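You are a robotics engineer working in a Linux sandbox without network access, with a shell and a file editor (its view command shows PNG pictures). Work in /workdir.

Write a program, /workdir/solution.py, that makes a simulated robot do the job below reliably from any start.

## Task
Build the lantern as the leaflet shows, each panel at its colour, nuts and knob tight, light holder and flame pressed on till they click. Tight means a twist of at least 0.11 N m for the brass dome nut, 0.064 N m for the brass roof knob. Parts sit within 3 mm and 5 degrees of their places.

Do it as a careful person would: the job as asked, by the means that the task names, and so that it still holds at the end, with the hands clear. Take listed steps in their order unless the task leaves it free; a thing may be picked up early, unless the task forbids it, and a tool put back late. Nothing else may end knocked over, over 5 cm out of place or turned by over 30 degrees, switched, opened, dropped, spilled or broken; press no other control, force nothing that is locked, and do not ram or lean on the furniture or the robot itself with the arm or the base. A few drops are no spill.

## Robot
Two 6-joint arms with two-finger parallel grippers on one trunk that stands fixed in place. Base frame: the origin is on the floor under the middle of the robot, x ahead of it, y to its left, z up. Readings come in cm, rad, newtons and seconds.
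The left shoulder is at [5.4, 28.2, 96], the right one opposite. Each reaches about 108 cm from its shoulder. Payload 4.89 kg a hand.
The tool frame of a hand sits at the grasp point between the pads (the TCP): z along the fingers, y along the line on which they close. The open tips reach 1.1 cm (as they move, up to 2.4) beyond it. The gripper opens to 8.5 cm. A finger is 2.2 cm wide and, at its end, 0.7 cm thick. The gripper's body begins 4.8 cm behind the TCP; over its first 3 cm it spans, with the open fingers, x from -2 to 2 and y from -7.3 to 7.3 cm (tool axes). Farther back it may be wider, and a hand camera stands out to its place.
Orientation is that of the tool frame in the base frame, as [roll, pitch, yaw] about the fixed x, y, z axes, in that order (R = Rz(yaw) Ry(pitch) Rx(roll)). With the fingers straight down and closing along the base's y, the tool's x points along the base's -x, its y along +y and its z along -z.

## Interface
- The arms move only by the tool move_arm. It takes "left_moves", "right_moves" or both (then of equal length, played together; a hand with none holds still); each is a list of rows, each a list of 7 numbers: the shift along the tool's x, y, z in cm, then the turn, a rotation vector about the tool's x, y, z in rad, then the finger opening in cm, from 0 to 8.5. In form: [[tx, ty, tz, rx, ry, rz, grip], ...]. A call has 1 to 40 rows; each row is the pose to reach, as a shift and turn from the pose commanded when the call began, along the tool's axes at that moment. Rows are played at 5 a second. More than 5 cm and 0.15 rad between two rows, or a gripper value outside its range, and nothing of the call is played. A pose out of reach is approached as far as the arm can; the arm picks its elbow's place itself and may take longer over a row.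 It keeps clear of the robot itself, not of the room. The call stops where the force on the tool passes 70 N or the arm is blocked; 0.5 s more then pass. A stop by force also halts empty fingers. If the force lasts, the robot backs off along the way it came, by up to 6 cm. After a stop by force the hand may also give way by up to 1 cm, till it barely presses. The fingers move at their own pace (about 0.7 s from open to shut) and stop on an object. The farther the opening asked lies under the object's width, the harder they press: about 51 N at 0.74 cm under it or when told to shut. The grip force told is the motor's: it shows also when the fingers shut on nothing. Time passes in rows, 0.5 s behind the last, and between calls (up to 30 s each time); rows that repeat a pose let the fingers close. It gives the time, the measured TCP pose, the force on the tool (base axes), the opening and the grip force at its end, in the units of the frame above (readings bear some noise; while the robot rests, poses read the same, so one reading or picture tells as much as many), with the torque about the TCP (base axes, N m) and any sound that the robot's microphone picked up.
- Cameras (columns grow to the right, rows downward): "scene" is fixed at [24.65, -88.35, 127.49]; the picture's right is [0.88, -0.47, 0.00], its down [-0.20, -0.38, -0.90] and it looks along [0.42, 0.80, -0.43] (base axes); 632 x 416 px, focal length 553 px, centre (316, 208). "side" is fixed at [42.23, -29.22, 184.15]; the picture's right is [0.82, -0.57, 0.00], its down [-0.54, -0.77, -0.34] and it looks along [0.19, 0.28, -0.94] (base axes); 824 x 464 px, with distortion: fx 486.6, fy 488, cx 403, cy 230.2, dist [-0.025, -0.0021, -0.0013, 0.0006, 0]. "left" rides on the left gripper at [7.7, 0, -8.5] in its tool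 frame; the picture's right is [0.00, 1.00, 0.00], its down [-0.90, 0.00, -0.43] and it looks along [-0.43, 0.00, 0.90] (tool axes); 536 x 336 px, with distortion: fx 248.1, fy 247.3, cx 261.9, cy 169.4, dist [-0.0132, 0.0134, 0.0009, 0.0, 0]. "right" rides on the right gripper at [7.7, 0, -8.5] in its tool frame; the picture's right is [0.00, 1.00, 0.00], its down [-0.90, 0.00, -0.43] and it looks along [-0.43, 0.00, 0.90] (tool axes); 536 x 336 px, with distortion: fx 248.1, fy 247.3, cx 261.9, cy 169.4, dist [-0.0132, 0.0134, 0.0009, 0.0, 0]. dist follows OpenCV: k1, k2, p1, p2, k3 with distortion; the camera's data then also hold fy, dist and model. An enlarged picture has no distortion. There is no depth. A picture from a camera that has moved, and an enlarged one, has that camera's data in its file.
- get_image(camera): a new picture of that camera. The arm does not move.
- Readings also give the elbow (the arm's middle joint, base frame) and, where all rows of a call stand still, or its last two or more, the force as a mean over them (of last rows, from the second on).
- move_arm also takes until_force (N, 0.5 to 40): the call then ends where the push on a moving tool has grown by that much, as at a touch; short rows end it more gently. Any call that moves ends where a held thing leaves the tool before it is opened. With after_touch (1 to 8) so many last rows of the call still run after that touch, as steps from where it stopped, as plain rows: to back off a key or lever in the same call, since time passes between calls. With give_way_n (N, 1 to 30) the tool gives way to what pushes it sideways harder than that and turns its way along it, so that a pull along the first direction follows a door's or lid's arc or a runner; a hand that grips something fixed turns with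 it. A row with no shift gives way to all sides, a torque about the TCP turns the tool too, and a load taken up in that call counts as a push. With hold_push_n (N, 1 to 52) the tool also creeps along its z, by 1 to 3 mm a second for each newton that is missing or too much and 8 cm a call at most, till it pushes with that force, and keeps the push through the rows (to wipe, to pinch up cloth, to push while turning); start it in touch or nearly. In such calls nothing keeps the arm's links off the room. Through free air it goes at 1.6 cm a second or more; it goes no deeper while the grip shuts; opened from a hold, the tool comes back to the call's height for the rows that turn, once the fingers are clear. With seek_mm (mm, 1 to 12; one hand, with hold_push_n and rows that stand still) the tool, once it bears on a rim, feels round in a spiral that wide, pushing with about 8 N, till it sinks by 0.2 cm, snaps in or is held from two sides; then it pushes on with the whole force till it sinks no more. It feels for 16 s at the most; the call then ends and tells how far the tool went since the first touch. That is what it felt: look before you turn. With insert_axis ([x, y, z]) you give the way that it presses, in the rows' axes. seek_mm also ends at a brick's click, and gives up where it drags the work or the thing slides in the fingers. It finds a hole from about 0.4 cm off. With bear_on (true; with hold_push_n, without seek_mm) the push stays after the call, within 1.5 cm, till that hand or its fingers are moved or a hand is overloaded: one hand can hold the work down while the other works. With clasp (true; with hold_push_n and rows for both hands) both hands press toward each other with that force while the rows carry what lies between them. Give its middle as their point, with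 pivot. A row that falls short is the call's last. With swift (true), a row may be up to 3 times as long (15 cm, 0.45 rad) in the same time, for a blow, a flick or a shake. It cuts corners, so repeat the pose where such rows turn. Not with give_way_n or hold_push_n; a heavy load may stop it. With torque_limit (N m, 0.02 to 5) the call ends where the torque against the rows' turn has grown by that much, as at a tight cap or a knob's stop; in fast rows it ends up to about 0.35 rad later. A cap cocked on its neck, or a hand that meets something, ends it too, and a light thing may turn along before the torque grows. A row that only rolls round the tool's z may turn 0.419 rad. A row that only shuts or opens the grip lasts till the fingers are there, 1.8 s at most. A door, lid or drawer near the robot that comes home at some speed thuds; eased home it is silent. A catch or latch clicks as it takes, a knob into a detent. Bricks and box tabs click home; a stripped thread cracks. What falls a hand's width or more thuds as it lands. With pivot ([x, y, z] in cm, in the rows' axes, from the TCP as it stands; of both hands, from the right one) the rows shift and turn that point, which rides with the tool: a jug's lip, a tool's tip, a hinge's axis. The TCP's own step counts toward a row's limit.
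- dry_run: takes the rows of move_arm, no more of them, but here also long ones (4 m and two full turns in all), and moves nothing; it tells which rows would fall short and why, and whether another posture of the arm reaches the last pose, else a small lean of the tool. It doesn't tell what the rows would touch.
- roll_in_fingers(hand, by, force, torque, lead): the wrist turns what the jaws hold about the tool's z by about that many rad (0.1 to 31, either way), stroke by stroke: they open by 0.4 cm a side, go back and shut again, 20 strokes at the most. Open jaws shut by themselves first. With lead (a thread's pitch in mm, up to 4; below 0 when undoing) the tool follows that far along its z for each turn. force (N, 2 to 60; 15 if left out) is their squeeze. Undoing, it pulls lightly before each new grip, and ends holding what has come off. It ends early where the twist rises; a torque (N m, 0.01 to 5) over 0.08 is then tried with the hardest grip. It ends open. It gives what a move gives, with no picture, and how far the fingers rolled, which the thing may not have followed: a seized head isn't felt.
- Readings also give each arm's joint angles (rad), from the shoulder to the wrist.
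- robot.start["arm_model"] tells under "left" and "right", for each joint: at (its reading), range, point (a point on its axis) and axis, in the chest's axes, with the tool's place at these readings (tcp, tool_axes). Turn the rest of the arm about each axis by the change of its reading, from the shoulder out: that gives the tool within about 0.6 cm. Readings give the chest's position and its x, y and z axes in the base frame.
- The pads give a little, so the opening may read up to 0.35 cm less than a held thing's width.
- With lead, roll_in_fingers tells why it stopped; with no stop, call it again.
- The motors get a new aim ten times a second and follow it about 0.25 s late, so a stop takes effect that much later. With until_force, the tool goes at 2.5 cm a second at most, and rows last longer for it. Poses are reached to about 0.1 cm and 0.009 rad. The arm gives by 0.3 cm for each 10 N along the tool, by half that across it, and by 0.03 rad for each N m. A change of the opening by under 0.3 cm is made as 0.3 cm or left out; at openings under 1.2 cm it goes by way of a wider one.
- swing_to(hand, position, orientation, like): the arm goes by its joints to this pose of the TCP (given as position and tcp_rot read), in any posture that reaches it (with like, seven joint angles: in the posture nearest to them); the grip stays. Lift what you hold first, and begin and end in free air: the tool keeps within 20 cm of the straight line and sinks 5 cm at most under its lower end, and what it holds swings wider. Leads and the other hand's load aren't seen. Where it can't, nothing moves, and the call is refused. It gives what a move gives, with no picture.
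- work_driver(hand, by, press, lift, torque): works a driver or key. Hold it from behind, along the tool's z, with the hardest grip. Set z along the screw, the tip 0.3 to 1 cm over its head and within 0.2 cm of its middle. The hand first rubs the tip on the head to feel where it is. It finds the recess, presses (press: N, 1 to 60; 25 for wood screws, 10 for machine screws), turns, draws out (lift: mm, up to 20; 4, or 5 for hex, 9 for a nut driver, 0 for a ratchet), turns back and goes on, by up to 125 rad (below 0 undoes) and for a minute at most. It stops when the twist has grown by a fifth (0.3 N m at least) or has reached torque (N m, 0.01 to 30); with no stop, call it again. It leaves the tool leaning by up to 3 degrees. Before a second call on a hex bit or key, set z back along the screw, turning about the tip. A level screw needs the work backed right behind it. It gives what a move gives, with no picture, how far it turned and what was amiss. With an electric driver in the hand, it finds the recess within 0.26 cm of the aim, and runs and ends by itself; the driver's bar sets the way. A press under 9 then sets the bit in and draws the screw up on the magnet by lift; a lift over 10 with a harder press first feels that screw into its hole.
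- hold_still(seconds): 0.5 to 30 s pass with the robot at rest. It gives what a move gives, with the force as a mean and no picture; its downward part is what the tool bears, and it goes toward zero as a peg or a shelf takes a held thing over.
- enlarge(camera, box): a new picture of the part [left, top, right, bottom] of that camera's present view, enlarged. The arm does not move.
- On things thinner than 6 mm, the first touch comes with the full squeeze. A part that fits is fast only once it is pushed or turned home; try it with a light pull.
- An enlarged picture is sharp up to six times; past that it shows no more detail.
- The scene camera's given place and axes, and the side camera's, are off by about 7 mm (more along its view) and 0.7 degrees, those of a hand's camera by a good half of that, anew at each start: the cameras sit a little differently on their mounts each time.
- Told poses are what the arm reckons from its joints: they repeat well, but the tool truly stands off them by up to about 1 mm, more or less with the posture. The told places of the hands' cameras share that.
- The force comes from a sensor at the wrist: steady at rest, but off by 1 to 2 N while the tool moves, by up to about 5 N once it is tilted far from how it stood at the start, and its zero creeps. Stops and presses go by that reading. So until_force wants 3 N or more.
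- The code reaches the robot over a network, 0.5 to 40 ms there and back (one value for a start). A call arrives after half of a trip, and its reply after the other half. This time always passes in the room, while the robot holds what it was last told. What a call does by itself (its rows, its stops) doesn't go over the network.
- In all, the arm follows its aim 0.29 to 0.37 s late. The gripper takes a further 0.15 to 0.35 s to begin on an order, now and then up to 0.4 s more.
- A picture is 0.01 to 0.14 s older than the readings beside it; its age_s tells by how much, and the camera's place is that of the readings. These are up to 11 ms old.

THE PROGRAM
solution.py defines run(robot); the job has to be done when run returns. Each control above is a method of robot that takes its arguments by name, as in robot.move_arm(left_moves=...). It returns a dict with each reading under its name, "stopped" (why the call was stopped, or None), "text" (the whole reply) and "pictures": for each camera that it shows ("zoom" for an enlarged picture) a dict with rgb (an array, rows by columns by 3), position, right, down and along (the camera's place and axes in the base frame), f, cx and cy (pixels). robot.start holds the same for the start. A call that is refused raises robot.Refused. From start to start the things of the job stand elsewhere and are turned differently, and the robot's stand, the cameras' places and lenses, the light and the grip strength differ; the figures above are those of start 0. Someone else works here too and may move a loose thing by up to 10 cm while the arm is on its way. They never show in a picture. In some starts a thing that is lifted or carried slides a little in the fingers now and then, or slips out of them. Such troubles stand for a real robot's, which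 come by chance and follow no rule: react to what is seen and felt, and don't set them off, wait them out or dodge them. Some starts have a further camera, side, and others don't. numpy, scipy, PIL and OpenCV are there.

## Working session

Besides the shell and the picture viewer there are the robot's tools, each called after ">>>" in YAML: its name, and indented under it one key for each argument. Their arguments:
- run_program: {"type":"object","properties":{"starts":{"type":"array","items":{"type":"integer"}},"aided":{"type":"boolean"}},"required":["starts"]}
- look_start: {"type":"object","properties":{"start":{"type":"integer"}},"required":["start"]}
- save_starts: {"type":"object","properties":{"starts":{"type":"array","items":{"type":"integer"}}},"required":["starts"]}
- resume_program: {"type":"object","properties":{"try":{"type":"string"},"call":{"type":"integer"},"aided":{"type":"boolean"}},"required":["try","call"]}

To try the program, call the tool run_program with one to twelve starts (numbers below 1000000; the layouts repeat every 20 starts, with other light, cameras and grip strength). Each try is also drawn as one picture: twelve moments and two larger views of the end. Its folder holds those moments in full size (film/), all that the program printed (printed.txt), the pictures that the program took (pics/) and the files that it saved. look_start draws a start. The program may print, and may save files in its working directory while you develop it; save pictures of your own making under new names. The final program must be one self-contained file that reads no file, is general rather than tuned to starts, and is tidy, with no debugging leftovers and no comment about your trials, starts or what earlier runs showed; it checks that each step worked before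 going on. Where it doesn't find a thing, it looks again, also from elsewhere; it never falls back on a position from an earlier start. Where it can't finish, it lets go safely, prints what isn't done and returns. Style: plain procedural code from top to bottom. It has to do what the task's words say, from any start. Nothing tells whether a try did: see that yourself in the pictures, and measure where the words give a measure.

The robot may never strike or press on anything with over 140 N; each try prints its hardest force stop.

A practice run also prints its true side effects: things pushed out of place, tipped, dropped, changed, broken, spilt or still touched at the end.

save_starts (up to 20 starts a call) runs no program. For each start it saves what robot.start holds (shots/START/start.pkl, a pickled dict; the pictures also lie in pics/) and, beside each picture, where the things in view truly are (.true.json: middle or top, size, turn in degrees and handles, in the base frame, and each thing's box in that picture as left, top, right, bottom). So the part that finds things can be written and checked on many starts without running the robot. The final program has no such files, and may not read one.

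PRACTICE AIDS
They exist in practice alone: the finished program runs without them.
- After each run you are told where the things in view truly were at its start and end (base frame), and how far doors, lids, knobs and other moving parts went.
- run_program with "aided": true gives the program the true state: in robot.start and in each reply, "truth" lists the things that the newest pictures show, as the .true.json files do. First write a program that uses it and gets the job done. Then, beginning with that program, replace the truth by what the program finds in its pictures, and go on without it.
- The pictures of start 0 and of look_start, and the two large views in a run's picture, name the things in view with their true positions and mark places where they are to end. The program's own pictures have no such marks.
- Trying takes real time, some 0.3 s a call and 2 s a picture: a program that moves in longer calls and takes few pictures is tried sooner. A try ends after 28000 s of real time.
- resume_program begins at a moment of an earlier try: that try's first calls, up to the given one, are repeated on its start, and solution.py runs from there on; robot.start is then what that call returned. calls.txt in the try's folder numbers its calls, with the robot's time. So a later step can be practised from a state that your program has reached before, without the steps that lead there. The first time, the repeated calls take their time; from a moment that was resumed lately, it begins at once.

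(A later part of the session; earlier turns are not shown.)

```bash
cd /workdir && cat src/steps.py
```

```text
# ---------------------------------------------------------------- the lantern

POST_TOP = BASE_FLOOR + POST_HEIGHT
FRAME_TOP = POST_TOP + 1.0
ROOF_FOOT = FRAME_TOP - 0.74


def on_base(z, xy=(0, 0, 0), yaw=0.0):
    return S['base'] @ frame(xy + z * UP, rz(yaw))


def post_place(a, z=BASE_FLOOR):
    """Pose of the post that is turned by a on the base, so that its grooves face its neighbours."""
    return on_base(z, rz(a) @ (-5, 5, 0), a)


def all_round(T, turns):
    return [T @ M for M in standing(turns)]


def record(kind, T):
    S['built'] += [apply(inv(S['base']) @ T, piece) for piece in pieces_of(kind)]


def find_base():
    S['base'] = flatten(locate('right', 'base')[0])


def sight(wanted):
    """Measures things on the lantern, given as (kind, expected pose, point to look at, radius), from opposite sides."""
    over = np.mean([point for _, _, point, _ in wanted], 0)
    ahead = bearing(over - S['shoulder', 'right'])
    views = []
    for yaw in sorted((ahead + 1.4, ahead - 1.7), key=lambda a: abs(wrap(a - bearing(-S['aim', 'right'][:3, 0])))):
        travel('right', above('right', raised(down(over, yaw), 6)), grip=None if S['held', 'right'] else 8.5)
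        views.append([look('right', point, radius) for _, _, point, radius in wanted])
    found = []
    for (kind, T, _, _), pair in zip(wanted, zip(*views)):
        share, T = measure(kind, T, list(pair), FIRM if kind != 'post' else (0.3, 0.3, 0.15, 0.004, 0.004, 0.08))
        if share < 0.45:
            raise Trouble('the %s on the lantern is not to be seen' % kind)
        found.append(T)
    return found


def sight_part(kind, T):
    return sight([(kind, T, middle(kind, T), size_of(kind) + 0.6)])[0]


def sight_posts(turns):
    return sight([('post', T, apply(T, POST_HEIGHT * UP), 2.2) for T in map(post_place, turns)])


def sight_rods(corners):
    tops = [on_base(ROD_TOP, c) for c in corners]
    return [T[:3, 3] for T in sight([('rod', T, T[:3, 3], 1.5) for T in tops])]


def hover(goals):
    """Brings the load to whichever of these poses suits the wrist best. Returns the tool's pose."""
    H = check_hold('right')
    poses = [G for G in (T @ inv(H) for T in goals) if reachable('right', G)]
    if not poses:
        raise Trouble('the hand cannot bring the %s to its place' % S['held', 'right'][0])
    G = min(poses, key=lambda G: abs(posture('right', G)[2]) + posture('right', G)[0] * -0.3)
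    travel('right', raised(G, 1.0))
    G = G @ H @ inv(check_hold('right'))
    go('right', raised(G, 0.5))
    lower('right', 0.5)
    return G


def ring(radius, count):
    return [radius * level(2 * np.pi * k / count) for k in range(count)]


def enter(G, depth, offsets):
    """Lowers the load from G by depth. Where it lands on a rim, it tries again a little to the side."""
    for offset in offsets:
        settle('right', frame(offset) @ G)
        if lower('right', S['aim', 'right'][2, 3] - G[2, 3] + depth, 3.0, 0.12) < 0.2:
            return
        go('right', frame(offset) @ G)
    raise Trouble('the %s does not go in' % S['held', 'right'][0])


def seat(T, inward=0.0):
    """Lowers the load until it rests, which should be at the height of T. If it stops short, it is wiggled."""
    kind, H = S['held', 'right']

    def left():
        return (tcp('right') @ H)[2, 3] - T[2, 3]

    if left() > 2.0:
        lower('right', left() - 1.5, 8.0, 0.45)
    towards = inward * unit((S['base'][:3, 3] - tcp('right')[:3, 3]) * (1, 1, 0) + 1e-9)
    for twist in (0.0, 0.04, -0.08, 0.04):
        play('right', [shifted(S['aim', 'right'], np.r_[towards + 0.1 * UP, 0, 0, twist * (kind == 'post')])] * 2)
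        lower('right', left() + 0.6, 5.0, 0.15)
        if left() < 0.25:
            break
    if not -0.6 < left() < 1.3:
        raise Trouble('the %s does not go down to its place' % kind)


def press(T):
    """Pushes the load down, harder and harder, until it clicks home at T."""
    kind, H = S['held', 'right']
    for push in (12, 22, 34, 48, 52):
        clicked = 'heard' in play('right', [S['aim', 'right']] * 10, hold_push_n=push)['text']
        if clicked:
            break
    ease('right')
    if not clicked and (tcp('right') @ H)[2, 3] > T[2, 3] + 0.12:
        raise Trouble('the %s does not click home' % kind)


def leave(kind, T):
    let_go('right')
    record(kind, T)
    rise('right')


def draw_near():
    """Slides the lantern, by the holder, as far as it takes for the right hand to reach over all four rods."""
    tops = [down(on_base(ROD_TOP + 12.5, c)[:3, 3]) for c in CORNERS]
    way = next((d for d in np.arange(0, 9, 0.5) if all(posture('right', frame((-d, 0, 0)) @ T)[0] > 0.7 for T in tops)), 9)
    if way:
        go('right', frame((-way, 0, 0)) @ S['aim', 'right'], step=0.4)
        S['base'] = frame((-way, 0, 0)) @ S['base']


def put_holder():
    S['base'] = flatten(sight_part('base', S['base']))
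    fetch('holder')
    settle('right', hover(all_round(on_base(2.8), 12)))
    lower('right', 1.4, 5.0, 0.15)
    press(on_base(BASE_FLOOR))
    draw_near()
    leave('holder', on_base(BASE_FLOOR))
    S['base'] = flatten(sight_part('base', S['base']))


def put_light():
    T = flatten(sight_part('holder', on_base(BASE_FLOOR)))
    fetch('light')
    settle('right', hover(all_round(raised(T, 1.8), 12)))
    lower('right', 1.8, 4.0, 0.2)
    leave('light', on_base(2.3))


def put_flame():
    T = flatten(sight_part('light', on_base(2.3)))
    fetch('flame')
    settle('right', hover(all_round(raised(T, 3.45), 12)))
    lower('right', 1.4, 4.0, 0.15)
    press(on_base(4.68))
    leave('flame', on_base(4.68))


def put_post(a):
    T = post_place(a, ROD_TOP + 0.4)
    T[:3, 3] = sight_rods([rz(a) @ (-5, 5, 0)])[0] + 0.4 * UP
    fetch('post', [T])
    enter(hover([T]), 1.2, [np.zeros(3)] + ring(0.16, 6) + ring(0.3, 10))
    seat(post_place(a), 0.05)
    leave('post', post_place(a))


def put_panel(colour):
    a = SIDES[colour]
    posts = sight_posts((a - QUARTER, a + np.pi))
    ends = apply(posts[0], (0.85, 0, POST_HEIGHT)), apply(posts[1], (0, -0.85, POST_HEIGHT))
    T = frame((ends[0] + ends[1]) / 2 + 0.4 * UP, rz(bearing(ends[0] - ends[1]) - QUARTER))
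    hand_over(colour, T)
    offsets = [(0, 0, 0), (0.07, 0, 0), (-0.07, 0, 0), (0, 0.12, 0), (0, -0.12, 0), (0.14, 0, 0), (-0.14, 0, 0)]
    enter(hover([T]), 1.2, offsets @ T[:3, :3].T)
    seat(on_base(BASE_FLOOR))
    leave(colour, on_base(BASE_FLOOR, 5 * level(a), a))


def square_posts():
    """Turns back any post that the panels have twisted, holding it by the strip of its top that is outside them."""
    for _ in range(3):
        posts = zip(SIDES.values(), sight_posts(SIDES.values()))
        twisted = [(a, T) for a, T in posts if abs(wrap(bearing(T[:3, 0]) - lantern_yaw() - a)) > 0.04]
        if not twisted:
            return
        for a, T in twisted:
            square = frame(T[:3, 3], post_place(a)[:3, :3])
            ways = [square @ tips_at((*xy, POST_HEIGHT - 1.0), yaw + b, 0, 2.2) for xy, yaw in (((0, 1.55), QUARTER), ((-1.55, 0), 0))
                    for b in (0, np.pi)]
            G = min((G for G in ways if reachable('right', G)), key=lambda G: abs(posture('right', G)[2]))
            travel('right', raised(G, 3.5), grip=3.0)
            settle('right', raised(G, 3.5))
            if lower('right', 3.5) < 0.3:
                set_fingers('right', 2.0)
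                set_fingers('right', 3.0)
            rise('right')
    raise Trouble('a post stays twisted')


def put_frame():
    tops = np.array(sight_rods(CORNERS))
    arms = (tops - tops.mean(0)) @ (1, 1j, 0) / (np.array(CORNERS) @ (1, 1j, 0))
    goals = all_round(frame(tops.mean(0) + 0.4 * UP, rz(np.angle(arms.mean()))), 4)
    fetch('frame', goals)
    enter(hover(goals), 1.2, [np.zeros(3)] + ring(0.16, 6) + ring(0.3, 10))
    seat(on_base(POST_TOP))
    leave('frame', on_base(POST_TOP))


def screw(torque):
    for _ in range(6):
        reply = note(S['robot'].roll_in_fingers(hand='right', by=31, force=15, torque=torque, lead=0.8))
        S['aim', 'right'], S['grip', 'right'] = tcp('right'), opening('right')
        if reply['stopped']:
            break


def put_nut(corner):
    top = sight_rods([corner])[0]
    fetch('nut')
    settle('right', hover(all_round(frame(top + 0.4 * UP), 12)))
    lower('right', 1.6, 3.0, 0.1)
    screw(0.16)
    leave('nut', on_base(FRAME_TOP, corner))


def put_roof():
    goals = all_round(raised(flatten(sight_part('frame', on_base(POST_TOP))), 1.4), 4)
    fetch('roof', goals)
    enter(hover(goals), 0.95, [np.zeros(3)] + ring(0.14, 8))
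    seat(on_base(ROOF_FOOT))
    leave('roof', on_base(ROOF_FOOT))


def put_knob():
    T = flatten(sight_part('roof', on_base(ROOF_FOOT)))
    fetch('knob')
    settle('right', hover(all_round(raised(T, 5.25), 12)))
    lower('right', 1.6, 3.0, 0.1)
    screw(0.1)
    leave('knob', on_base(ROOF_FOOT + 3.96))


def back_off(hand):
    """Takes a hand out of the way; it opens unless it carries something."""
    if not S['held', hand] and S['grip', hand] < opening(hand) + 0.1:
        let_go(hand)
    rise(hand)


def persist(step, *arguments):
    """Does a step, and starts it again when it goes wrong."""
    for tries_left in range(S.get('tries', 3), -1, -1):
        try:
            return step(*arguments)
        except Trouble:
            if not tries_left:
                raise
            back_off('right')
            back_off('left')


def prepare(robot):
    begin(robot)
    S.update(built=[], roof=[], pins=[])
    park('left')
    S['base'] = calibrate('right', 'base')
    S['leaflet'] = S['base'][:3, 3] + (14.5, 0, 0)
    park('right')
    calibrate('left', 'post')
    park('left')
```

```bash
cd /workdir && cat src/vision.py src/parts.py src/detect.py
```

```text
# ---------------------------------------------------------------- pictures and outline fitting

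def as_view(camera, picture):
    axes = np.array([picture['right'], picture['down'], picture['along']], float).T
    told = frame(picture['position'], Rotation.from_matrix(axes).as_matrix())
    return {'camera': camera, 'told': told, 'f': picture['f'], 'centre': vec(picture['cx'], picture['cy']) - 0.5,
            'rgb': np.asarray(picture['rgb'], np.float32)}


def look(hand, target=None, radius=None, past_load=True):
    """A picture from a hand's camera: all of its view, or enlarged to show this radius round the target."""
    lens = S['lens', hand]
    height, width = lens['rgb'].shape[:2]
    window = [0, 0, width, height]
    if target is not None:
        q = apply(inv(tcp(hand) @ S['mount', hand] @ S['fix', hand]), target)
        half = np.clip(radius * lens['f'] / max(q[2], 1.0), height / 12, height / 2) * vec(width / height, 1)
        middle = np.clip(to_pixels(lens, q), half, (width, height) - half)
        window = [int(round(c)) for c in (*(middle - half), *(middle + half))]
    view = as_view(hand, S['robot'].enlarge(camera=hand, box=window)['pictures']['zoom'])
    view['tool'] = view['told'] @ inv(S['mount', hand])
    hiding = finger_shapes(opening(hand))
    if past_load and S['held', hand]:
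        kind, H = S['held', hand]
        hiding += [apply(H, piece) for piece in pieces_of(kind)]
    view['fingers'] = [apply(inv(eye(view)) @ view['tool'], piece) for piece in hiding]
    return view


def eye(view):
    """True pose of the camera that took this view."""
    return view['told'] @ S['fix', view['camera']]


def to_pixels(view, q):
    return q[..., :2] / np.maximum(q[..., 2:], 0.5) * view['f'] + view['centre']


def project(view, p):
    return to_pixels(view, apply(inv(eye(view)), p))


def on_level(view, uv, z):
    """Where the rays through these pixels meet the level plane at height z."""
    E = eye(view)
    xy = (np.asarray(uv, float) - view['centre']) / view['f']
    ray = np.concatenate([xy, np.ones_like(xy[..., :1])], -1) @ E[:3, :3].T
    return E[:3, 3] + ray * ((z - E[2, 3]) / np.minimum(ray[..., 2:], -1e-3))


HUES = {'wood': (44, 14, 0.11), 'orange': (64, 5, 0.22), 'brass': (75, 11, 0.22), 'yellow': (76, 12, 0.15),
        'green': (115, 28, 0.1), 'pink': (-5, 18, 0.1), 'blue': (-155, 35, 0.08)}     # hue, its spread, least strength


def ramp(x, low, high):
    return np.clip((x - low) / (high - low), 0, 1)


def tints(view):
    """Log brightness and two log colour ratios of each pixel."""
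    r, g, b = cv2.split(np.log(cv2.GaussianBlur(view['rgb'], (0, 0), 0.8) + 10))
    return cv2.merge([(r + g + b) / 3, r - g, g - b])


def likeness(view, surface):
    """Two pictures: one in which this kind of surface is higher than its surroundings, and where the colour suits it."""
    if surface not in view:
        light, u, v = cv2.split(tints(view) - S['grey', view['camera']])
        colour = np.hypot(u, v)
        if surface == 'hole':
            view[surface] = -light, np.ones_like(light)
        elif surface in ('white', 'black'):
            view[surface] = light * (1.2 if surface == 'white' else -2.0), ramp(colour, 0.3, 0.15)
        else:
            hue, width, faint = HUES[surface]
            off = np.abs(wrap(np.degrees(np.arctan2(v, u)) - hue, 360))
            bright = ramp(light + (2 * u + v) / 3, -0.1, 0.2) if surface == 'orange' else 1.0
            view[surface] = [ramp(colour, faint, 2 * faint) * ramp(off, width + min(width, 7), width) * bright] * 2
    return view[surface]


def channel(view, surface):
    """A picture in which the edges of this kind of surface show as steps."""
    if 'edges' not in view:
        r, g, b = cv2.split(cv2.GaussianBlur(view['rgb'], (0, 0), 0.8))
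        light = 0.5 * np.log((r + g + b) / 3 + 12)
        warm, gold = (r - b) / (r + b + 16), (g - b) / (g + b + 16)
        view['edges'] = {'black': -light, 'hole': -light, 'wood': warm, 'brass': gold, 'orange': gold,
                         'any': cv2.merge([light, warm, gold])}
    return view['edges'].get(surface, view['edges']['any'])


def sample(image, uv):
    uv = np.asarray(uv, np.float32)
    return cv2.remap(image, uv[..., 0], uv[..., 1], cv2.INTER_LINEAR, borderMode=cv2.BORDER_REPLICATE)


def hull(uv):
    return cv2.convexHull(uv.astype(np.float32), returnPoints=False)[:, 0]


def inside(polygon, uv, margin):
    edge = np.roll(polygon, -1, 0) - polygon
    normal = np.c_[edge[:, 1], -edge[:, 0]] / (np.linalg.norm(edge, axis=1)[:, None] + 1e-9)
    return (uv @ normal.T - (polygon * normal).sum(1)).max(1) < margin


def outline(view, pieces, covers, T, spacing=4.0):
    """Points, in the part's frame, along the visible outline of convex pieces, with their outward picture normals."""
    def polygon(vertices):
        uv = to_pixels(view, apply(T, vertices))
        order = hull(uv)
        return vertices[order], uv[order], apply(T, vertices[order])[:, 2]

    shapes = [polygon(p) for p in pieces]
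    masks = [polygon(p)[1] for p in covers]
    height, width = view['rgb'].shape[:2]
    points, normals = [np.zeros((0, 3))], [np.zeros((0, 2))]
    for i, (P, uv, depth) in enumerate(shapes):
        edge = np.roll(uv, -1, 0) - uv
        length = np.linalg.norm(edge, axis=1) + 1e-9
        end = np.cumsum(length)
        s = np.arange(spacing / 2, end[-1], max(spacing, end[-1] / 300))
        k = np.searchsorted(end, s)
        t = (1 - (end[k] - s) / length[k])[:, None]
        j = (k + 1) % len(P)
        at = uv[k] + t * edge[k]
        t = t * depth[k, None] / (t * depth[k, None] + (1 - t) * depth[j, None])
        keep = (at > 4).all(1) & (at < (width - 5, height - 5)).all(1)
        for other in masks + [shape[1] for n, shape in enumerate(shapes) if n != i]:
            keep &= ~inside(other, at, 2.0)
        points.append((P[k] + t * (P[j] - P[k]))[keep])
        normals.append((np.c_[edge[k, 1], -edge[k, 0]] / length[k, None])[keep])
    return np.concatenate(points), np.concatenate(normals)


def edge_profiles(view, name, uv, normals, reach):
    """Strength of the step from inside to outside, at each offset along each normal."""
    stride = max(1.0, reach / 14)
    t = np.arange(-np.ceil(reach / stride) - 2, np.ceil(reach / stride) + 3) * stride
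    line = uv[:, None] + normals[:, None] * t[None, :, None]
    side = 1.3 * normals[:, None, ::-1] * (1, -1)
    value = sum(sample(channel(view, name), line + k * side) for k in (-1, 0, 1)) / 3
    step = (value[:, :-4] + 2 * value[:, 1:-3] - 2 * value[:, 3:-1] - value[:, 4:]) / 3
    return t[2:-2], np.linalg.norm(step, axis=2) if step.ndim == 3 else step


def edge_offsets(view, name, uv, normals, reach):
    t, step = edge_profiles(view, name, uv, normals, reach)
    k = np.argmax((np.maximum(step, 0) ** 0.7 * np.exp(-(t / reach) ** 2))[:, 1:-1], 1) + 1
    rows = np.arange(len(k))
    for _ in range(2):
        k = np.clip(k + np.argmax([step[rows, k + d] for d in (-1, 0, 1)], 0) - 1, 1, len(t) - 2)
    a, b, c = (step[rows, k + d] for d in (-1, 0, 1))
    peak = (b >= a) & (b >= c)
    return t[k] + np.clip((a - c) / (2 * np.minimum(a - 2 * b + c, -1e-6)), -0.5, 0.5) * (t[1] - t[0]), b * peak


def fit(model, place, spread, views, reaches=(0.4, 0.25, 0.15, 0.08, 0.05), x=None):
    """Fits parameters x, so that the model at place(x, view), in camera axes, lies on the edges in the views.

    spread is how far each parameter is expected from zero. Returns x and the share of the outline that lies on an edge.
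    """
    spread = np.asarray(spread, float)
    x = np.zeros(len(spread)) if x is None else np.array(x, float)
    share = 0.0
    for reach in reaches:
        J, miss, weight, tolerance = [], [], [], []
        for view in views:
            T = place(x, view)
            nudged = [place(x + 1e-4 * e, view) for e in np.eye(len(x))]
            hands = [apply(inv(T), cover) for cover in view.get('fingers', [])]
            for name, pieces, covers in model:
                P, N = outline(view, pieces, covers + hands, T)
                if len(P) < 3:
                    continue
                q = apply(T, P)
                uv = to_pixels(view, q)
                scale = view['f'] / np.median(q[:, 2])
                offset, strength = edge_offsets(view, name, uv, N, max(3.0, reach * scale))
                J.append(np.stack([((to_pixels(view, apply(M, P)) - uv) * N).sum(1) / 1e-4 for M in nudged], 1) / scale)
                miss.append(offset / scale)
                weight.append(np.clip((strength - 0.02) / 0.08, 0, 1))
                tolerance.append(np.full(len(P), max(0.025, 1.2 / scale)))
        if not J:
            return x, 0.0
        J, miss, weight, tolerance = map(np.concatenate, (J, miss, weight, tolerance))
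        dx = np.zeros(len(x))
        for width in np.geomspace(reach, reach / 5, 6):
            w = weight / (1 + ((miss - J @ dx) / np.maximum(width, tolerance / 2)) ** 2) ** 2 / (2 * tolerance) ** 2
            dx = np.linalg.solve(J.T @ (J * w[:, None]) + np.diag(spread ** -2.0), J.T @ (w * miss) - x / spread ** 2)
        x = x + dx
        share = float(np.mean((np.abs(miss - J @ dx) < tolerance) * np.minimum(1, 3 * weight)))
    return x, share


# ---------------------------------------------------------------- the parts
# A model is a list of (surface, convex pieces, pieces that hide them); z runs up from the part's foot.

TABLE, TRAY = 74.0, 74.6                                    # about where things stand
BASE_FLOOR, ROD_TOP, POST_HEIGHT, PANEL_HEIGHT = 1.8, 15.7, 12.0, 11.9
CORNERS = [vec(5, 5, 0), vec(5, -5, 0), vec(-5, 5, 0), vec(-5, -5, 0)]
SIDES = {'blue': 0.0, 'pink': QUARTER, 'yellow': np.pi, 'green': -QUARTER}      # where each colour's tab faces
RODS = [lathe([(0.3, BASE_FLOOR), (0.3, ROD_TOP)], c, 8) for c in CORNERS]


def turned(piece, a):
    return piece @ rz(a).T


def standing(turns=1, span=2 * np.pi):
    return [frame(R=rz(a)) for a in np.arange(turns) * span / turns]


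def lying(model, tilt=0.0, turns=16):
    """Poses of a part on its side, its head raised by tilt."""
    R = rot([0, QUARTER - tilt, 0])
    low = min((piece @ R.T)[:, 2].min() for _, pieces, _ in model for piece in pieces)
    return [T @ frame(-low * UP, R) for T in standing(turns)]


def part_models():
    tab = np.r_[box((6.22, 7.03), 2.0, (2.25, 2.25)), box((7.03, 7.03), 2.0, (1.5, 1.5))]
    top = (POST_HEIGHT, POST_HEIGHT)
    notches = [box((0.5, 1.3), 0.3, top), box(0.3, (-1.3, -0.5), top)]
    models = {
        'base': [('wood', [box(7, 7, (0.4, 2.22))], RODS)] + [(c, [turned(tab, a)], RODS) for c, a in SIDES.items()],
        'holder': [('brass', [lathe([(2.26, 1.3)])], []), ('hole', [lathe([(0.47, 0.3)], sides=16)], [])],
        'light': [('white', [lathe([(1.9, 0), (1.9, 2.3), (1.82, 2.38)])], [])],
        'flame': [('orange', [lathe([(0.62, 0), (0.62, 0.85), (0.65, 1.25), (0.4, 2.0), (0.05, 2.6)], sides=16)], [])],
        'rod': [('steel', [lathe([(0.26, -1.2), (0.26, -0.06), (0.205, 0)], sides=24)], [lathe([(0.4, -1.5), (0.4, -1.0)], sides=8)])],
        'post': [('wood', [box(1.1, 1.1, (0, POST_HEIGHT))], notches),
                 ('hole', [lathe([(0.32, POST_HEIGHT)], sides=16), box((0.59, 1.1), 0.21, top),
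                           box(0.21, (-1.1, -0.59), top)], [box((1, 1.3), 0.4, top), box(0.4, (-1.3, -1), top)])],
        'frame': [('wood', [turned(box((3.19, 7), 7, (0, 1)), a) for a in SIDES.values()], []),
                  ('hole', [lathe([(0.35, 1)], c, 16) for c in CORNERS], [])],
        'nut': [('brass', [lathe([(0.876, 0), (0.876, 1.15), (0.75, 1.52), (0.4, 1.72), (0.05, 1.8)], sides=24)], [])],
        'roof': [('black', [np.r_[box(3.69, 3.69, (0.74, 0.98)), box(1.18, 1.18, (2.75, 2.75))],
                            box(1.18, 1.18, (2.75, 3.96))], [])],
        'knob': [('brass', [lathe([(0.76, 0), (0.76, 1.06)], sides=24),
                            lathe([(0.7, 1.15), (1.1, 1.5), (1.1, 2.4), (0.9, 2.7), (0.55, 2.85)], sides=24)], [])]}
    models.update({colour: [(colour, [box(0.15, 4.3, (0, PANEL_HEIGHT))], [])] for colour in SIDES})
    return models


MODELS = part_models()
UNSEEN = {'holder': [lathe([(2.25, 0), (2.25, 1.38)])], 'roof': [box(3.1, 3.1, (0, 0.74)), lathe([(0.28, 3.96), (0.28, 4.85)], sides=8)],
          'light': [lathe([(0.25, 2.38), (0.25, 3.05)], sides=8)]}      # pieces whose outline is of no use
RESTS = {'base': standing(36), 'holder': standing(), 'light': standing(), 'post': standing(24),
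         'frame': standing(12, QUARTER), 'roof': standing(9, QUARTER),
         'flame': standing() + lying(MODELS['flame'], -0.1), 'nut': standing() + lying(MODELS['nut'], turns=12),
         'knob': standing() + lying(MODELS['knob'], 0.19), **{colour: standing(24, np.pi) for colour in SIDES}}
GRAIN = {'base': 0.35, 'frame': 0.25, 'roof': 0.3, 'holder': 0.2, 'light': 0.2, 'post': 0.15, 'nut': 0.12, 'knob': 0.12,
         'flame': 0.12, **dict.fromkeys(SIDES, 0.35)}      # the detail at which each part is searched for


def pieces_of(kind):
    return [piece for _, pieces, _ in MODELS[kind] for piece in pieces] + UNSEEN.get(kind, [])


def corners_of(kind):
    return np.concatenate(pieces_of(kind))


def middle(kind, T):
    points = corners_of(kind)
    return apply(T, (points.min(0) + points.max(0)) / 2)


# ---------------------------------------------------------------- finding parts in a picture

def paint(shape, polygons):
    mask = np.zeros(shape, np.uint8)
    for uv in polygons:
        cv2.fillConvexPoly(mask, np.round(uv[hull(uv)] * 8).astype(np.int32), 1, shift=3)
    return mask


def seen(view, points):
    """Pixels of these points, and which of them are in the picture and not behind a finger."""
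    if 'open' not in view:
        view['open'] = 1 - paint(view['rgb'].shape[:2], [to_pixels(view, piece) for piece in view['fingers']])
        view['open'][[0, -1]] = view['open'][:, [0, -1]] = 0
    uv = project(view, points)
    return uv, sample(view['open'], np.clip(uv, -9, 9999))


def ground(centre, half, grain, z):
    """A level grid of points; columns run along x and rows along y."""
    n = int(half / grain)
    x, y = np.meshgrid(*[c + grain * np.arange(-n, n + 1) for c in centre[:2]])
    return np.dstack([x, y, np.full_like(x, z)])


def table_grey(views):
    """The tints of the bare table, which is the lighter of the common greys in front of the robot."""
    values = []
    for view in views:
        uv, valid = seen(view, ground((72, view['told'][1, 3]), 16, 0.5, TABLE))
        values.append(sample(tints(view), uv)[valid > 0])
    values = np.concatenate(values)
    tint = np.zeros(2)
    for spread in (0.2, 0.1, 0.06):
        greys = values[np.linalg.norm(values[:, 1:] - tint, axis=1) < spread]
        tint = np.median(greys[:, 1:], 0)
    return np.float32([np.percentile(greys[:, 0], 75), *tint])


def match(view, kind, rests, half):
    """Scores the part's silhouette in each of these poses, shifted by up to half. Returns the best (score, pose) pairs."""
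    grain, lens, centre = GRAIN[kind], eye(view)[:3, 3], middle(kind, rests[-1])
    z = centre[2]

    def flat(piece, T):
        ray = apply(T, piece) - lens
        return (lens[:2] + ray[:, :2] * (z - lens[2]) / np.minimum(ray[:, 2:], -1.0) - centre[:2]) / grain

    extent = np.concatenate([flat(corners_of(kind), T) for T in rests])
    if np.abs(extent).max() > 150:
        return []
    low, n = np.floor(extent.min(0)) - 6, int(half / grain)
    width, height = (np.ceil(extent.max(0)) + 7 - low).astype(int)
    x, y = np.meshgrid(centre[0] + grain * (low[0] + np.arange(-n, width + n)), centre[1] + grain * (low[1] + np.arange(-n, height + n)))
    uv, valid = seen(view, np.dstack([x, y, np.full_like(x, z)]))
    valid = valid.astype(np.float32)
    maps = []
    for surface, _, _ in MODELS[kind]:
        value, suits = (sample(image, uv) for image in likeness(view, surface))
        maps.append([valid, valid * value, valid * value ** 2, valid * suits])

    def means(planes, mask):
        count, *sums = (cv2.matchTemplate(plane, mask.astype(np.float32), cv2.TM_CCORR) for plane in planes)
        return count / max(mask.sum(), 1), *(total / (count + 1e-3) for total in sums)

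    def score(layer, T):
        surface, pieces, _ = MODELS[kind][layer]
        body = paint((height, width), [flat(piece, T) - low for piece in pieces])
        ring = cv2.dilate(body, cv2.getStructuringElement(cv2.MORPH_ELLIPSE, (5, 5) if surface == 'hole' else (9, 9))) - body
        (in_view, a, a2, suits), (ring_in_view, b, b2) = means(maps[layer], body), means(maps[layer][:3], ring)
        scatter = np.sqrt(np.maximum(2 * (a2 + b2) - (a + b) ** 2, 0) + 0.3 ** 2)
        return (a - b) / scatter * ramp(suits, 0.1, 0.7) * ramp(np.minimum(in_view, ring_in_view), 0.3, 0.85)

    if max(score(0, T).max() for T in rests[::len(rests) // 3 + 2]) < 0.25:
        return []
    scores = [np.mean([score(layer, T) for layer in range(len(maps))], 0) for T in rests]
    best, which = np.max(scores, 0), np.argmax(scores, 0)
    peaks = np.argwhere((best == cv2.dilate(best, np.ones((7, 7), np.uint8))) & (best > 0.3))
    return [(float(best[i, j]), frame(grain * vec(j - n, i - n, 0)) @ rests[which[i, j]]) for i, j in peaks]


def rests_at(kind, p):
    """The ways in which a part can rest with its middle over p."""
    return [frame(p - middle(kind, T) * (1, 1, 0)) @ T for T in RESTS[kind]]


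def detect(view, kind, centre, radius):
    """Places within radius of centre where the view seems to show this part, the likeliest first."""
    cell = 8.0 if GRAIN[kind] < 0.2 else 12.0
    cells = ground(centre, radius + cell / 2, cell, {'base': TABLE, 'frame': TRAY + 1}.get(kind, TRAY))
    found = [f for c in cells[seen(view, cells)[1] > 0] for f in match(view, kind, rests_at(kind, c), cell / 2 + 0.5)]
    kept = []
    for score, T in sorted(found, key=lambda f: -f[0]):
        if all(norm(middle(kind, T) - middle(kind, other)) > 10 * GRAIN[kind] for _, other in kept):
            kept.append((score, T))
    return kept


def measure(kind, guess, views, spread, reaches=(0.4, 0.25, 0.15, 0.08, 0.05)):
    """Refines a part's pose; spread gives the expected shifts and turns about its middle. Returns (share, pose)."""
    pivot = frame(middle(kind, guess))
    rest = inv(pivot) @ guess
    model = [(surface, pieces, covers + S['built'] * (kind == 'base')) for surface, pieces, covers in MODELS[kind]]
    x, share = fit(model, lambda x, view: inv(eye(view)) @ shifted(pivot, x) @ rest, spread, views, reaches)
    return share, shifted(pivot, x) @ rest


def agreement(kind, T, views):
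    """How well the part's silhouette at T is filled with its colour, and free of it around."""
    return float(np.mean([max([0.0] + [score for score, _ in match(view, kind, [T], GRAIN[kind] * 1.1)]) for view in views]))


def room(view, centre, half, own=None):
    """A function that gives, for points near centre, the distance to anything in the view that is not bare top."""
    grain = half / 80
    grid = ground(centre, half, grain, centre[2])
    uv, valid = seen(view, grid)
    light, u, v = cv2.split(sample(tints(view) - S['grey', view['camera']], uv))
    taken = (np.hypot(u, v) > 0.17) | (light > 0.3) | (valid == 0)
    if own is not None:
        mine = paint(view['open'].shape, [project(view, apply(own[1], piece)) for piece in pieces_of(own[0])])
        taken &= cv2.dilate(sample(mine, uv), np.ones((5, 5), np.uint8)) == 0
    taken = cv2.morphologyEx(taken.astype(np.uint8), cv2.MORPH_OPEN, np.ones((2, 2), np.uint8))
    unseen = S['pins'] + S['roof'] * (not own or own[0] != 'roof')              # these are too grey to show
    taken |= paint(taken.shape, [(piece - grid[0, 0])[:, :2] / grain for piece in unseen])
    distance = cv2.distanceTransform(1 - taken, cv2.DIST_L2, 5) - cv2.distanceTransform(taken, cv2.DIST_L2, 5)
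    return lambda points: grain * sample(distance, (points[None, :, :2] - grid[0, 0, :2]) / grain)[0]
```

```bash
cd /workdir && cat dev/wrap.py dev/m3.py dev/lib.py dev/ed.py lg.py show.py resume.py; nproc; free -g
```

```text
# ==== dev instrumentation
import pickle, traceback, time, re, base64, zlib
import sys
LAST=[]; LOG=[]; CALLS=[0]; KEEP=[]
np.set_printoptions(suppress=True,linewidth=220,precision=2)
def L(*a): LOG.append('%4d %6.1f '%(CALLS[0],S.get('now',{}).get('time',0))+' '.join(str(x) for x in a))
class Spy:
    def __init__(s,r): s.r=r; s.start=r.start; s.Refused=r.Refused; s.truth={}
    def __getattr__(s,n):
        f=getattr(s.r,n)
        def g(**k):
            CALLS[0]+=1; rep=f(**k)
            if 'truth' in rep: s.last=rep['truth']
            if n not in('enlarge',):
                opt={a:b for a,b in k.items() if not a.endswith('_moves')}
                h='left' if 'left_moves' in k or k.get('hand')=='left' else 'right'
                if 'time' in rep: S['now']=rep
                extra=[l for l in rep['text'].split('\n') if not re.match(r'(left|right)(_| joints allow)|time|chest|camera|picture',l) and l.strip()]
                if opt or extra or rep.get('stopped'):
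                    L('  ',n[:4],h[0],opt,np.array(rep.get(h+'_position',0)),'F',np.array(rep.get(h+'_force',0)).round(1),'w',rep.get(h+'_gripper_width'),'|',re.sub(r' \(\w+ hand\): the force on the tool changed.*?tool got',' TOUCH',' '.join(extra))[:400])
            return rep
        return g
def _overlay(view,model,T):
    im=np.ascontiguousarray(view['rgb'].clip(0,255).astype('u1'))
    hands=[apply(inv(T),c) for c in view.get('fingers',[])]
    for name,pieces,covers in model:
        P,N=outline(view,pieces,covers+hands,T,7)
        for u in to_pixels(view,apply(T,P)): cv2.circle(im,(int(round(u[0]*16)),int(round(u[1]*16))),12,(0,255,255),-1,cv2.LINE_AA,4)
    return im
_fit=fit; NF=[0]
def fit(model,place,spread,views,*a,**k):
    x,share=_fit(model,place,spread,views,*a,**k); NF[0]+=1
    kind=next((n for n,m in MODELS.items() if m[0][1] is model[0][1]),'x')
    LAST[:]=['#%d %s n%d sh %.2f'%(NF[0],kind,len(views),share)]
    if sys._getframe(1).f_code.co_name not in('measure',): L('  fit',LAST[0],np.round(x,2).tolist())
    cv2.imwrite('f%03d_%s.jpg'%(NF[0],kind),np.hstack([_overlay(v,model,place(x,v))[:330] for v in views[-3:]])[:,:,::-1])
    return x,share
def _pose(T): return '%s yaw %.1f tilt %.1f'%(T[:3,3],np.degrees(bearing(T[:3,0])),np.degrees(np.arccos(np.clip(T[2,2],-1,1))))
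def _near(kind,T):
    l=[t for t in getattr(S['robot'],'last',[]) if isinstance(t,dict) and {'light':'tea light'}.get(kind,kind) in t['name']] if 'last' in S['robot'].__dict__ else []
    if not l: return ''
    m=middle(kind,T); t=min(l,key=lambda t:norm(vec(*t['centre'])-m))
    return 'TRUE %s z%s y%s t%s'%(t['centre'][:2],t['foot_top_z'][0],t['yaw'],t.get('tilt',''))
_measure=measure
def measure(kind,*a,**k):
    share,T=_measure(kind,*a,**k); L('  meas',LAST[0],_pose(T),_near(kind,T)); return share,T
_agree=agreement
def agreement(*a):
    r=_agree(*a); LOG[-1]+=' ag %.2f'%r; return r
_detect=detect
def detect(view,kind,*a,**k):
    r=_detect(view,kind,*a,**k)
    if sys._getframe(2).f_code.co_name!='survey' and sys._getframe(1).f_code.co_name!='survey': L('  detect',kind,' '.join('%.2f(%.0f,%.0f)%s'%(s,*middle(kind,T)[:2],'L'*int(T[2,2]<.5)) for s,T in r[:5]))
    return r
def _traced(n):
    f=globals()[n]
    def g(*a,**k):
        L(n,*[x for x in a if isinstance(x,(str,int))])
        try: r=f(*a,**k)
        except Trouble as e: L('!!',n,e); raise
        if isinstance(r,np.ndarray) and r.shape==(4,4): L('  ->',n,_pose(r))
        return r
    globals()[n]=g
for _n in list(globals()):
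    if _n.startswith('put_') or _n in('calibrate','take','set_down','square_posts','press','free_place','check_hold','sight','find_base','hand_over','draw_near','hover','enter','seat','screw','locate'): _traced(_n)
_play=play; RES=[]
def play(hand,poses,**o):
    a=S['aim',hand]; r=_play(hand,poses,**o); n=tcp(hand)
    RES.append('%4d %s n%-2d move %s err mm %s rot mrad %s F %s w %.2f %.0fN %s'%(CALLS[0],hand[0],len(poses),poses[-1][:3,3]-a[:3,3],10*(n[:3,3]-poses[-1][:3,3]),(1000*rotvec(n[:3,:3]@poses[-1][:3,:3].T)).round(),force(hand).round(1),opening(hand),S['now'][hand+'_gripper_force'],o or ''))
    return r
def checkpoint(name):
    L('CHECKPOINT',name)
    pickle.dump({k:v for k,v in S.items() if k not in('robot','now')}|{'calls':CALLS[0]},open('ck_%s.pkl'%name,'wb'))
def restore(robot,blob):
    S.clear(); S.update(pickle.loads(zlib.decompress(base64.b64decode(blob)))); CALLS[0]=S.pop('calls'); S['robot']=robot; S['now']=robot.start
def run(robot):
    t0=time.time()
    try: main(Spy(robot))
    except Exception as e:
        L(traceback.format_exc()); print('FAILED',traceback.format_exc()[-200:])
    print('calls',CALLS[0],'cpu %.0f'%time.process_time(),'real %.0f'%(time.time()-t0))
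    open('res.txt','w').write('\n'.join(RES)+'\n')
    open('log.txt','w').write('\n'.join(LOG)+'\n')

def main(robot):
    prepare(robot); checkpoint('prep'); S['tries']=3
    persist(put_holder); checkpoint('holder')
    persist(put_light); checkpoint('light')
    persist(put_flame); checkpoint('flame')
    for i,a in enumerate((-QUARTER,np.pi,0,QUARTER)):
        persist(put_post,a); checkpoint('post%d'%i)
    for c in ('green','pink','yellow','blue'):
        persist(put_panel,c); checkpoint(c)
    persist(square_posts)
    persist(put_frame); checkpoint('frame')
    for i in (0,3,1,2):
        persist(put_nut,CORNERS[i]); checkpoint('nut%d'%i)
    persist(put_roof); checkpoint('roof')
    persist(put_knob); checkpoint('knob')
    park('left'); park('right')
import json,glob,os,pickle,sys
from scipy.optimize import least_squares
for _f in os.environ.get('PARTS','core motion vision parts detect').split():
    exec(open(f'/workdir/src/{_f}.py').read())
np.set_printoptions(suppress=True,linewidth=180,precision=3)
for c in ('left','right','scene','side'): S['fix',c]=np.eye(4); S['grey',c]=np.float32([4.9,-.04,.01])
exec(open('/workdir/dev/picmap.py').read())
def load(run,n,cam):
    f=picfile(run,n) if run>'006' else glob.glob(f'/workdir/runs/{run}*/pics/{n:03d}_*.png')[0]
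    p=json.load(open(f[:-4]+'.json')); p['rgb']=cv2.imread(f)[:,:,::-1].copy()
    return as_view(cam,p)
def draw(view,model,T,up=1):
    im=np.ascontiguousarray(cv2.resize(view['rgb'],None,fx=up,fy=up,interpolation=cv2.INTER_CUBIC).clip(0,255).astype('u1'))
    hands=[apply(inv(T),c) for c in view.get('fingers',[])]
    for name,pieces,covers in model:
        P,N=outline(view,pieces,covers+hands,T)
        for u in (to_pixels(view,apply(T,P))+.5)*up-.5:
            cv2.circle(im,(int(round(u[0]*16)),int(round(u[1]*16))),10,(0,255,255),-1,cv2.LINE_AA,4)
    return im
def sheet(ims,out='/tmp/a.png',cols=3):
    H=max(i.shape[0] for i in ims);W=max(i.shape[1] for i in ims)
    M=np.zeros((H*((len(ims)+cols-1)//cols),W*cols,3),'u1')
    for k,i in enumerate(ims): M[k//cols*H:k//cols*H+i.shape[0],k%cols*W:k%cols*W+i.shape[1]]=i
    cv2.imwrite(out,M[:,:,::-1])
def geofit(build,g0,views,place,gs,reaches=(.25,.15,.1,.06,.05)):
    """joint fit of geometry and pose: build(g)->model, place(g,view)->T"""
    g=np.array(g0,float); g0=g.copy()
    for reach in reaches:
        obs=[]
        for v in views:
            T=place(g,v)
            for k,(name,pieces,covers) in enumerate(build(g)):
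                P,N=outline(v,pieces,covers,T)
                if len(P)<3: continue
                q=apply(T,P);uv=to_pixels(v,q);sc=v['f']/np.median(q[:,2])
                o,s=edge_offsets(v,name,uv,N,max(3,reach*sc)); m=s>0.04
                obs.append((v,k,(uv+N*o[:,None])[m],sc))
        def res(g):
            M=build(g); out=[]
            for v,k,e,sc in obs:
                T=place(g,v); d=[]
                for p in M[k][1]:
                    uv=to_pixels(v,apply(T,p)); pg=uv[hull(uv)]; ed=np.roll(pg,-1,0)-pg
                    n=np.c_[ed[:,1],-ed[:,0]]/(np.linalg.norm(ed,axis=1)[:,None]+1e-9)
                    d.append((e@n.T-(pg*n).sum(1)).max(1))
                out.append(np.min(d,0)/sc/0.02)
            return np.concatenate(out+[(g-g0)/gs])
        r=least_squares(res,g,loss='cauchy',f_scale=max(.5,reach/.1),diff_step=None,max_nfev=15); g=r.x
    print('inl',np.mean(np.abs(r.fun)<1.25).round(2),'med',(np.median(np.abs(r.fun))*.2).round(3),'mm')
    return g
def views(run,s):
    V=pickle.load(open(glob.glob(f'/workdir/runs/{run}_start{s}/views.pkl')[0],'rb'))
    for k,l in V.items():
        if k!='truth':
            for v in l: v['rgb']=v['rgb'].astype('f4')
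    if 'survey' in V: S['grey','right']=table_grey(V['survey']); S['grey','left']=table_grey(V['lsurvey'])
    return V
def true(V,n,k=None):
    l=[frame([*t['centre'][:2],t['foot_top_z'][0]],rz(np.radians(t['yaw']+90))) for t in V['truth'] if n in t['name']]
    return l if k is None else l[k]
def ck(run,name='prep'):
    S.update(pickle.load(open(glob.glob(f'/workdir/runs/{run}*/ck_{name}.pkl')[0],'rb')))
def lv(run,n,cam='right',w=8.5):
    v=load(run,n,cam); v['tool']=v['told']@inv(S['mount',cam])
    v['fingers']=[apply(inv(eye(v))@v['tool'],p) for p in finger_shapes(w)]; return v
def crop(im,c,r,out=400):
    return cv2.warpAffine(im,np.array([[out/2/r,0,out/2-c[0]*out/2/r],[0,out/2/r,out/2-c[1]*out/2/r]]),(out,out),flags=cv2.INTER_CUBIC)
def sub(f,a,b,n=1):
    p='/workdir/'+(f if '/' in f else 'src/%s.py'%f); s=open(p).read()
    assert s.count(a)>=1,('missing',f,a[:70])
    assert n==0 or s.count(a)==n,('count',s.count(a),a[:70])
    open(p,'w').write(s.replace(a,b))
def redo(f,start,end,b):
    p='/workdir/'+(f if '/' in f else 'src/%s.py'%f); s=open(p).read()
    i=s.index(start); j=s.index(end,i+1) if end else len(s)
    open(p,'w').write(s[:i]+b+s[j:])
"""lg.py RUN [from to] [pattern]: condensed log"""
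import sys,glob,re
for d in sorted(glob.glob('/workdir/runs/'+sys.argv[1]+'*'),key=lambda d:int(d.split('start')[-1])):
    if '_' in sys.argv[1] and not d.endswith(sys.argv[1]): continue
    try: L=open(d+'/log.txt').read().split('\n')
    except: continue
    if len(sys.argv)>3:
        for l in L:
            m=re.match(r' *(\d+) +[\d.]+ ',l)
            if m and int(sys.argv[2])<=int(m[1])<=int(sys.argv[3]) and (re.search(sys.argv[4],l) if len(sys.argv)>4 else not re.search(r' fit #|check_hold (right|left)$| (hover|sight|enter|seat)$',l)):
                l=re.sub(r' +',' ',l).replace("{'until_force': ",'{u').replace('stopped in row ','s').replace('[ ','[').replace(' ]',']')
                print(l[:230])
    else:
        ck=[l for l in L if 'CHECKPOINT' in l]
        print(d.split('/')[-1],'last:',re.sub(' +',' ',ck[-1]) if ck else None)
        seen=set()
        for l in L:
            if '!!' in l or 'Error' in l:
                k=(l.split()[0],l.split('!!')[-1].split(' ',2)[-1])
                if k not in seen: seen.add(k); print('    ',re.sub(' +',' ',l)[:150])
"""show.py run fit# ... : overlays of these fits -> /tmp/a.png"""
import sys,glob,cv2,numpy as np,os
exec(open('/workdir/dev/picmap.py').read())
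d=glob.glob('/workdir/runs/'+sys.argv[1]+'*')[0]; T=[]
for a in sys.argv[2:]:
    if a[0]=='p': f=picfile(sys.argv[1],int(a[1:]))
    else: f=glob.glob(d+'/f%03d_*.jpg'%int(a))[0]
    im=cv2.imread(f)
    for k in range(max(1,im.shape[1]//530)):
        t=np.zeros((330,536,3),'u1'); c=im[:330,k*(im.shape[1]//max(1,im.shape[1]//530)):][:,:536]; t[:c.shape[0],:c.shape[1]]=c
        cv2.putText(t,os.path.basename(f)[:-4],(3,16),0,.55,(0,255,255),1); T.append(t)
C=min(3,len(T)); T+=[T[0]*0]*(-len(T)%C)
M=np.vstack([np.hstack(T[i:i+C]) for i in range(0,len(T),C)]); s=float(os.environ.get('Z',.8))
cv2.imwrite('/tmp/a.png',cv2.resize(M,None,fx=s,fy=s,interpolation=cv2.INTER_AREA))
"""resume.py RUN_startK checkpoint 'python code' -> builds solution.py that restores the checkpoint; prints the call number"""
import sys,glob,zlib,base64,pickle,subprocess
d=glob.glob('/workdir/runs/'+sys.argv[1]+'*')[0]
raw=open(f'{d}/ck_{sys.argv[2]}.pkl','rb').read(); S=pickle.loads(raw)
for h in('left','right'):
    v=S['lens',h]; S['lens',h]={k:(x[:,:,:1].astype('u1')*0 if k=='rgb' else x) for k,x in v.items()}
blob=base64.b64encode(zlib.compress(pickle.dumps(S))).decode()
open('/tmp/resume_main.py','w').write("\n\ndef main(robot):\n    restore(robot,'%s')\n"%blob+''.join('    '+l+'\n' for l in sys.argv[3].split('\n')))
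subprocess.run(['/workdir/build.sh','/tmp/resume_main.py']); print('try',d.split('/')[-1],'call',S['calls'])
2
               total        used        free      shared  buff/cache   available
Mem:               3           0           3           0           0           3
Swap:              0           0           0
```

```bash
cd /workdir && python3 lg.py 013 && ls runs | tail -12 && python3 lg.py 013_start0 215 275 | head -70
```

```text
013_start0 last:  217 367.8 CHECKPOINT post1
      238 413.0 !! take the post slipped out of the fingers
      249 439.0 !! put_post the right hand did not get where it was sent
      259 463.3 !! put_post the right hand did not get where it was sent
      269 489.3 !! put_post the right hand did not get where it was sent
013_start1 last:  31 63.5 CHECKPOINT prep
      75 139.5 !! sight the base on the lantern is not to be seen
      82 149.4 !! sight the base on the lantern is not to be seen
      89 159.4 !! sight the base on the lantern is not to be seen
      96 169.3 !! sight the base on the lantern is not to be seen
013_start2 last:  516 883.2 CHECKPOINT yellow
      174 296.4 !! take the post slipped out of the fingers
      194 333.3 !! take the post slipped out of the fingers
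      458 788.9 !! sight the post on the lantern is not to be seen
      523 891.5 !! sight the post on the lantern is not to be seen
      532 901.9 !! sight the post on the lantern is not to be seen
      541 912.6 !! sight the post on the lantern is not to be seen
      550 922.9 !! sight the post on the lantern is not to be seen
013_start6 last:  104 170.3 CHECKPOINT light
      137 223.5 !! put_flame the flame is not to be found
      172 280.6 !! put_flame the flame is not to be found
      207 338.9 !! put_flame the flame is not to be found
      242 397.7 !! put_flame the flame is not to be found
013_start11 last:  126 200.1 CHECKPOINT light
      45 79.8 !! take the holder is no longer where it was seen
      143 229.7 !! take the fingers did not close on the flame
      163 264.9 !! take the fingers did not close on the flame
      183 302.2 !! take the fingers did not close on the flame
      207 344.6 !! take the load slipped out of the fingers
013_start19 last:  120 205.0 CHECKPOINT light
      48 88.2 !! take the holder slipped out of the fingers
      153 258.2 !! put_flame the flame is not to be found
      188 314.7 !! put_flame the flame is not to be found
      246 414.7 !! put_flame the flame is not to be found
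      273 463.3 !! put_flame the flame is not to be found
009_start0
010_start0
011_start0
011_start3
011_start5
012_start5
013_start0
013_start1
013_start11
013_start19
013_start2
013_start6
 215 364.9 move r {u5.0} [78.89 -17.41 87.15] F [-0.2 -0.2 0.1] w 2.21 | s14 TOUCH
 217 367.8 CHECKPOINT post1
 217 367.8 put_post 0
 222 376.6 meas #94 rod n2 sh 0.74 [69.35 -7.05 89.67] yaw -2.7 tilt 0.0 
 224 380.4 detect post 0.44(64,20) 0.43(65,20) 0.40(72,19) 0.35(66,-6) 0.33(72,-6)
 225 391.3 locate left post
 227 393.4 detect post 0.58(65,19) 0.54(73,20) 0.40(80,-8) 0.40(68,-8) 0.36(82,-11)
 231 403.5 meas #95 post n2 sh 0.74 [64.63 19.18 74.66] yaw 3.5 tilt 0.2 TRUE [64.6, 19.3] z74.6 y-84.0 t0 ag 0.70
 231 403.5 take left post
 234 405.9 meas #96 post n1 sh 0.79 [64.58 19.17 74.71] yaw 4.2 tilt 0.1 TRUE [64.6, 19.3] z74.6 y-84.0 t0
 234 405.9 meas #97 post n4 sh 0.82 [64.58 19.17 74.73] yaw 4.6 tilt 0.2 TRUE [64.6, 19.3] z74.6 y-84.0 t0
 236 410.0 move l {u3.0} [64.61 19.18 86.12] F [0.2 -0.7 1.2] w 3.8 | 
 238 413.0 move l {} [64.58 19.2 89.08] F [0.4 -0.1 0.2] w 0.0 | s2 (left hand): the held thing left the tool; the commanded pose is now the measured one
 238 413.0 !! take the post slipped out of the fingers
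 238 413.0 !! put_post the post slipped out of the fingers
 241 417.2 put_post 0
 246 426.6 meas #98 rod n2 sh 0.77 [69.32 -7.05 89.71] yaw -2.6 tilt 0.0 
 248 430.4 detect post 0.47(64,20) 0.42(73,20) 0.35(66,-6) 0.33(72,-7) 0.33(72,-24)
 249 439.0 move r {} [61.47 11.38 100.84] F [-0.6 -1.7 0.5] w 8.53 | right hand out of reach, approached as far as the arm can: row 4 (row 4: the arm would meet the other arm; short by 0.5 cm and 0.052 rad)
 249 439.0 !! put_post the right hand did not get where it was sent
 251 442.0 put_post 0
 256 451.2 meas #99 rod n2 sh 0.75 [69.36 -7.05 89.71] yaw -2.6 tilt 0.0 
 258 453.9 detect post 0.53(73,19) 0.48(64,20) 0.35(66,-6) 0.33(72,-24) 0.33(72,-6)
 259 463.3 move r {} [64.37 11.52 100.78] F [-7.1 -7.8 4.6] w 8.53 | right hand out of reach, approached as far as the arm can: row 5 (row 5: the arm would meet the other arm; short by 1.8 cm and 0.14 rad)
 259 463.3 !! put_post the right hand did not get where it was sent
 261 466.3 put_post 0
 266 475.5 meas #100 rod n2 sh 0.67 [69.34 -7.04 89.71] yaw -2.7 tilt 0.0 
 268 478.2 detect post 0.44(64,20) 0.38(65,20) 0.34(71,19) 0.33(66,-6) 0.31(72,-7)
 269 489.3 !! put_post the right hand did not get where it was sent
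 269 489.3 Traceback (most recent call last):
```

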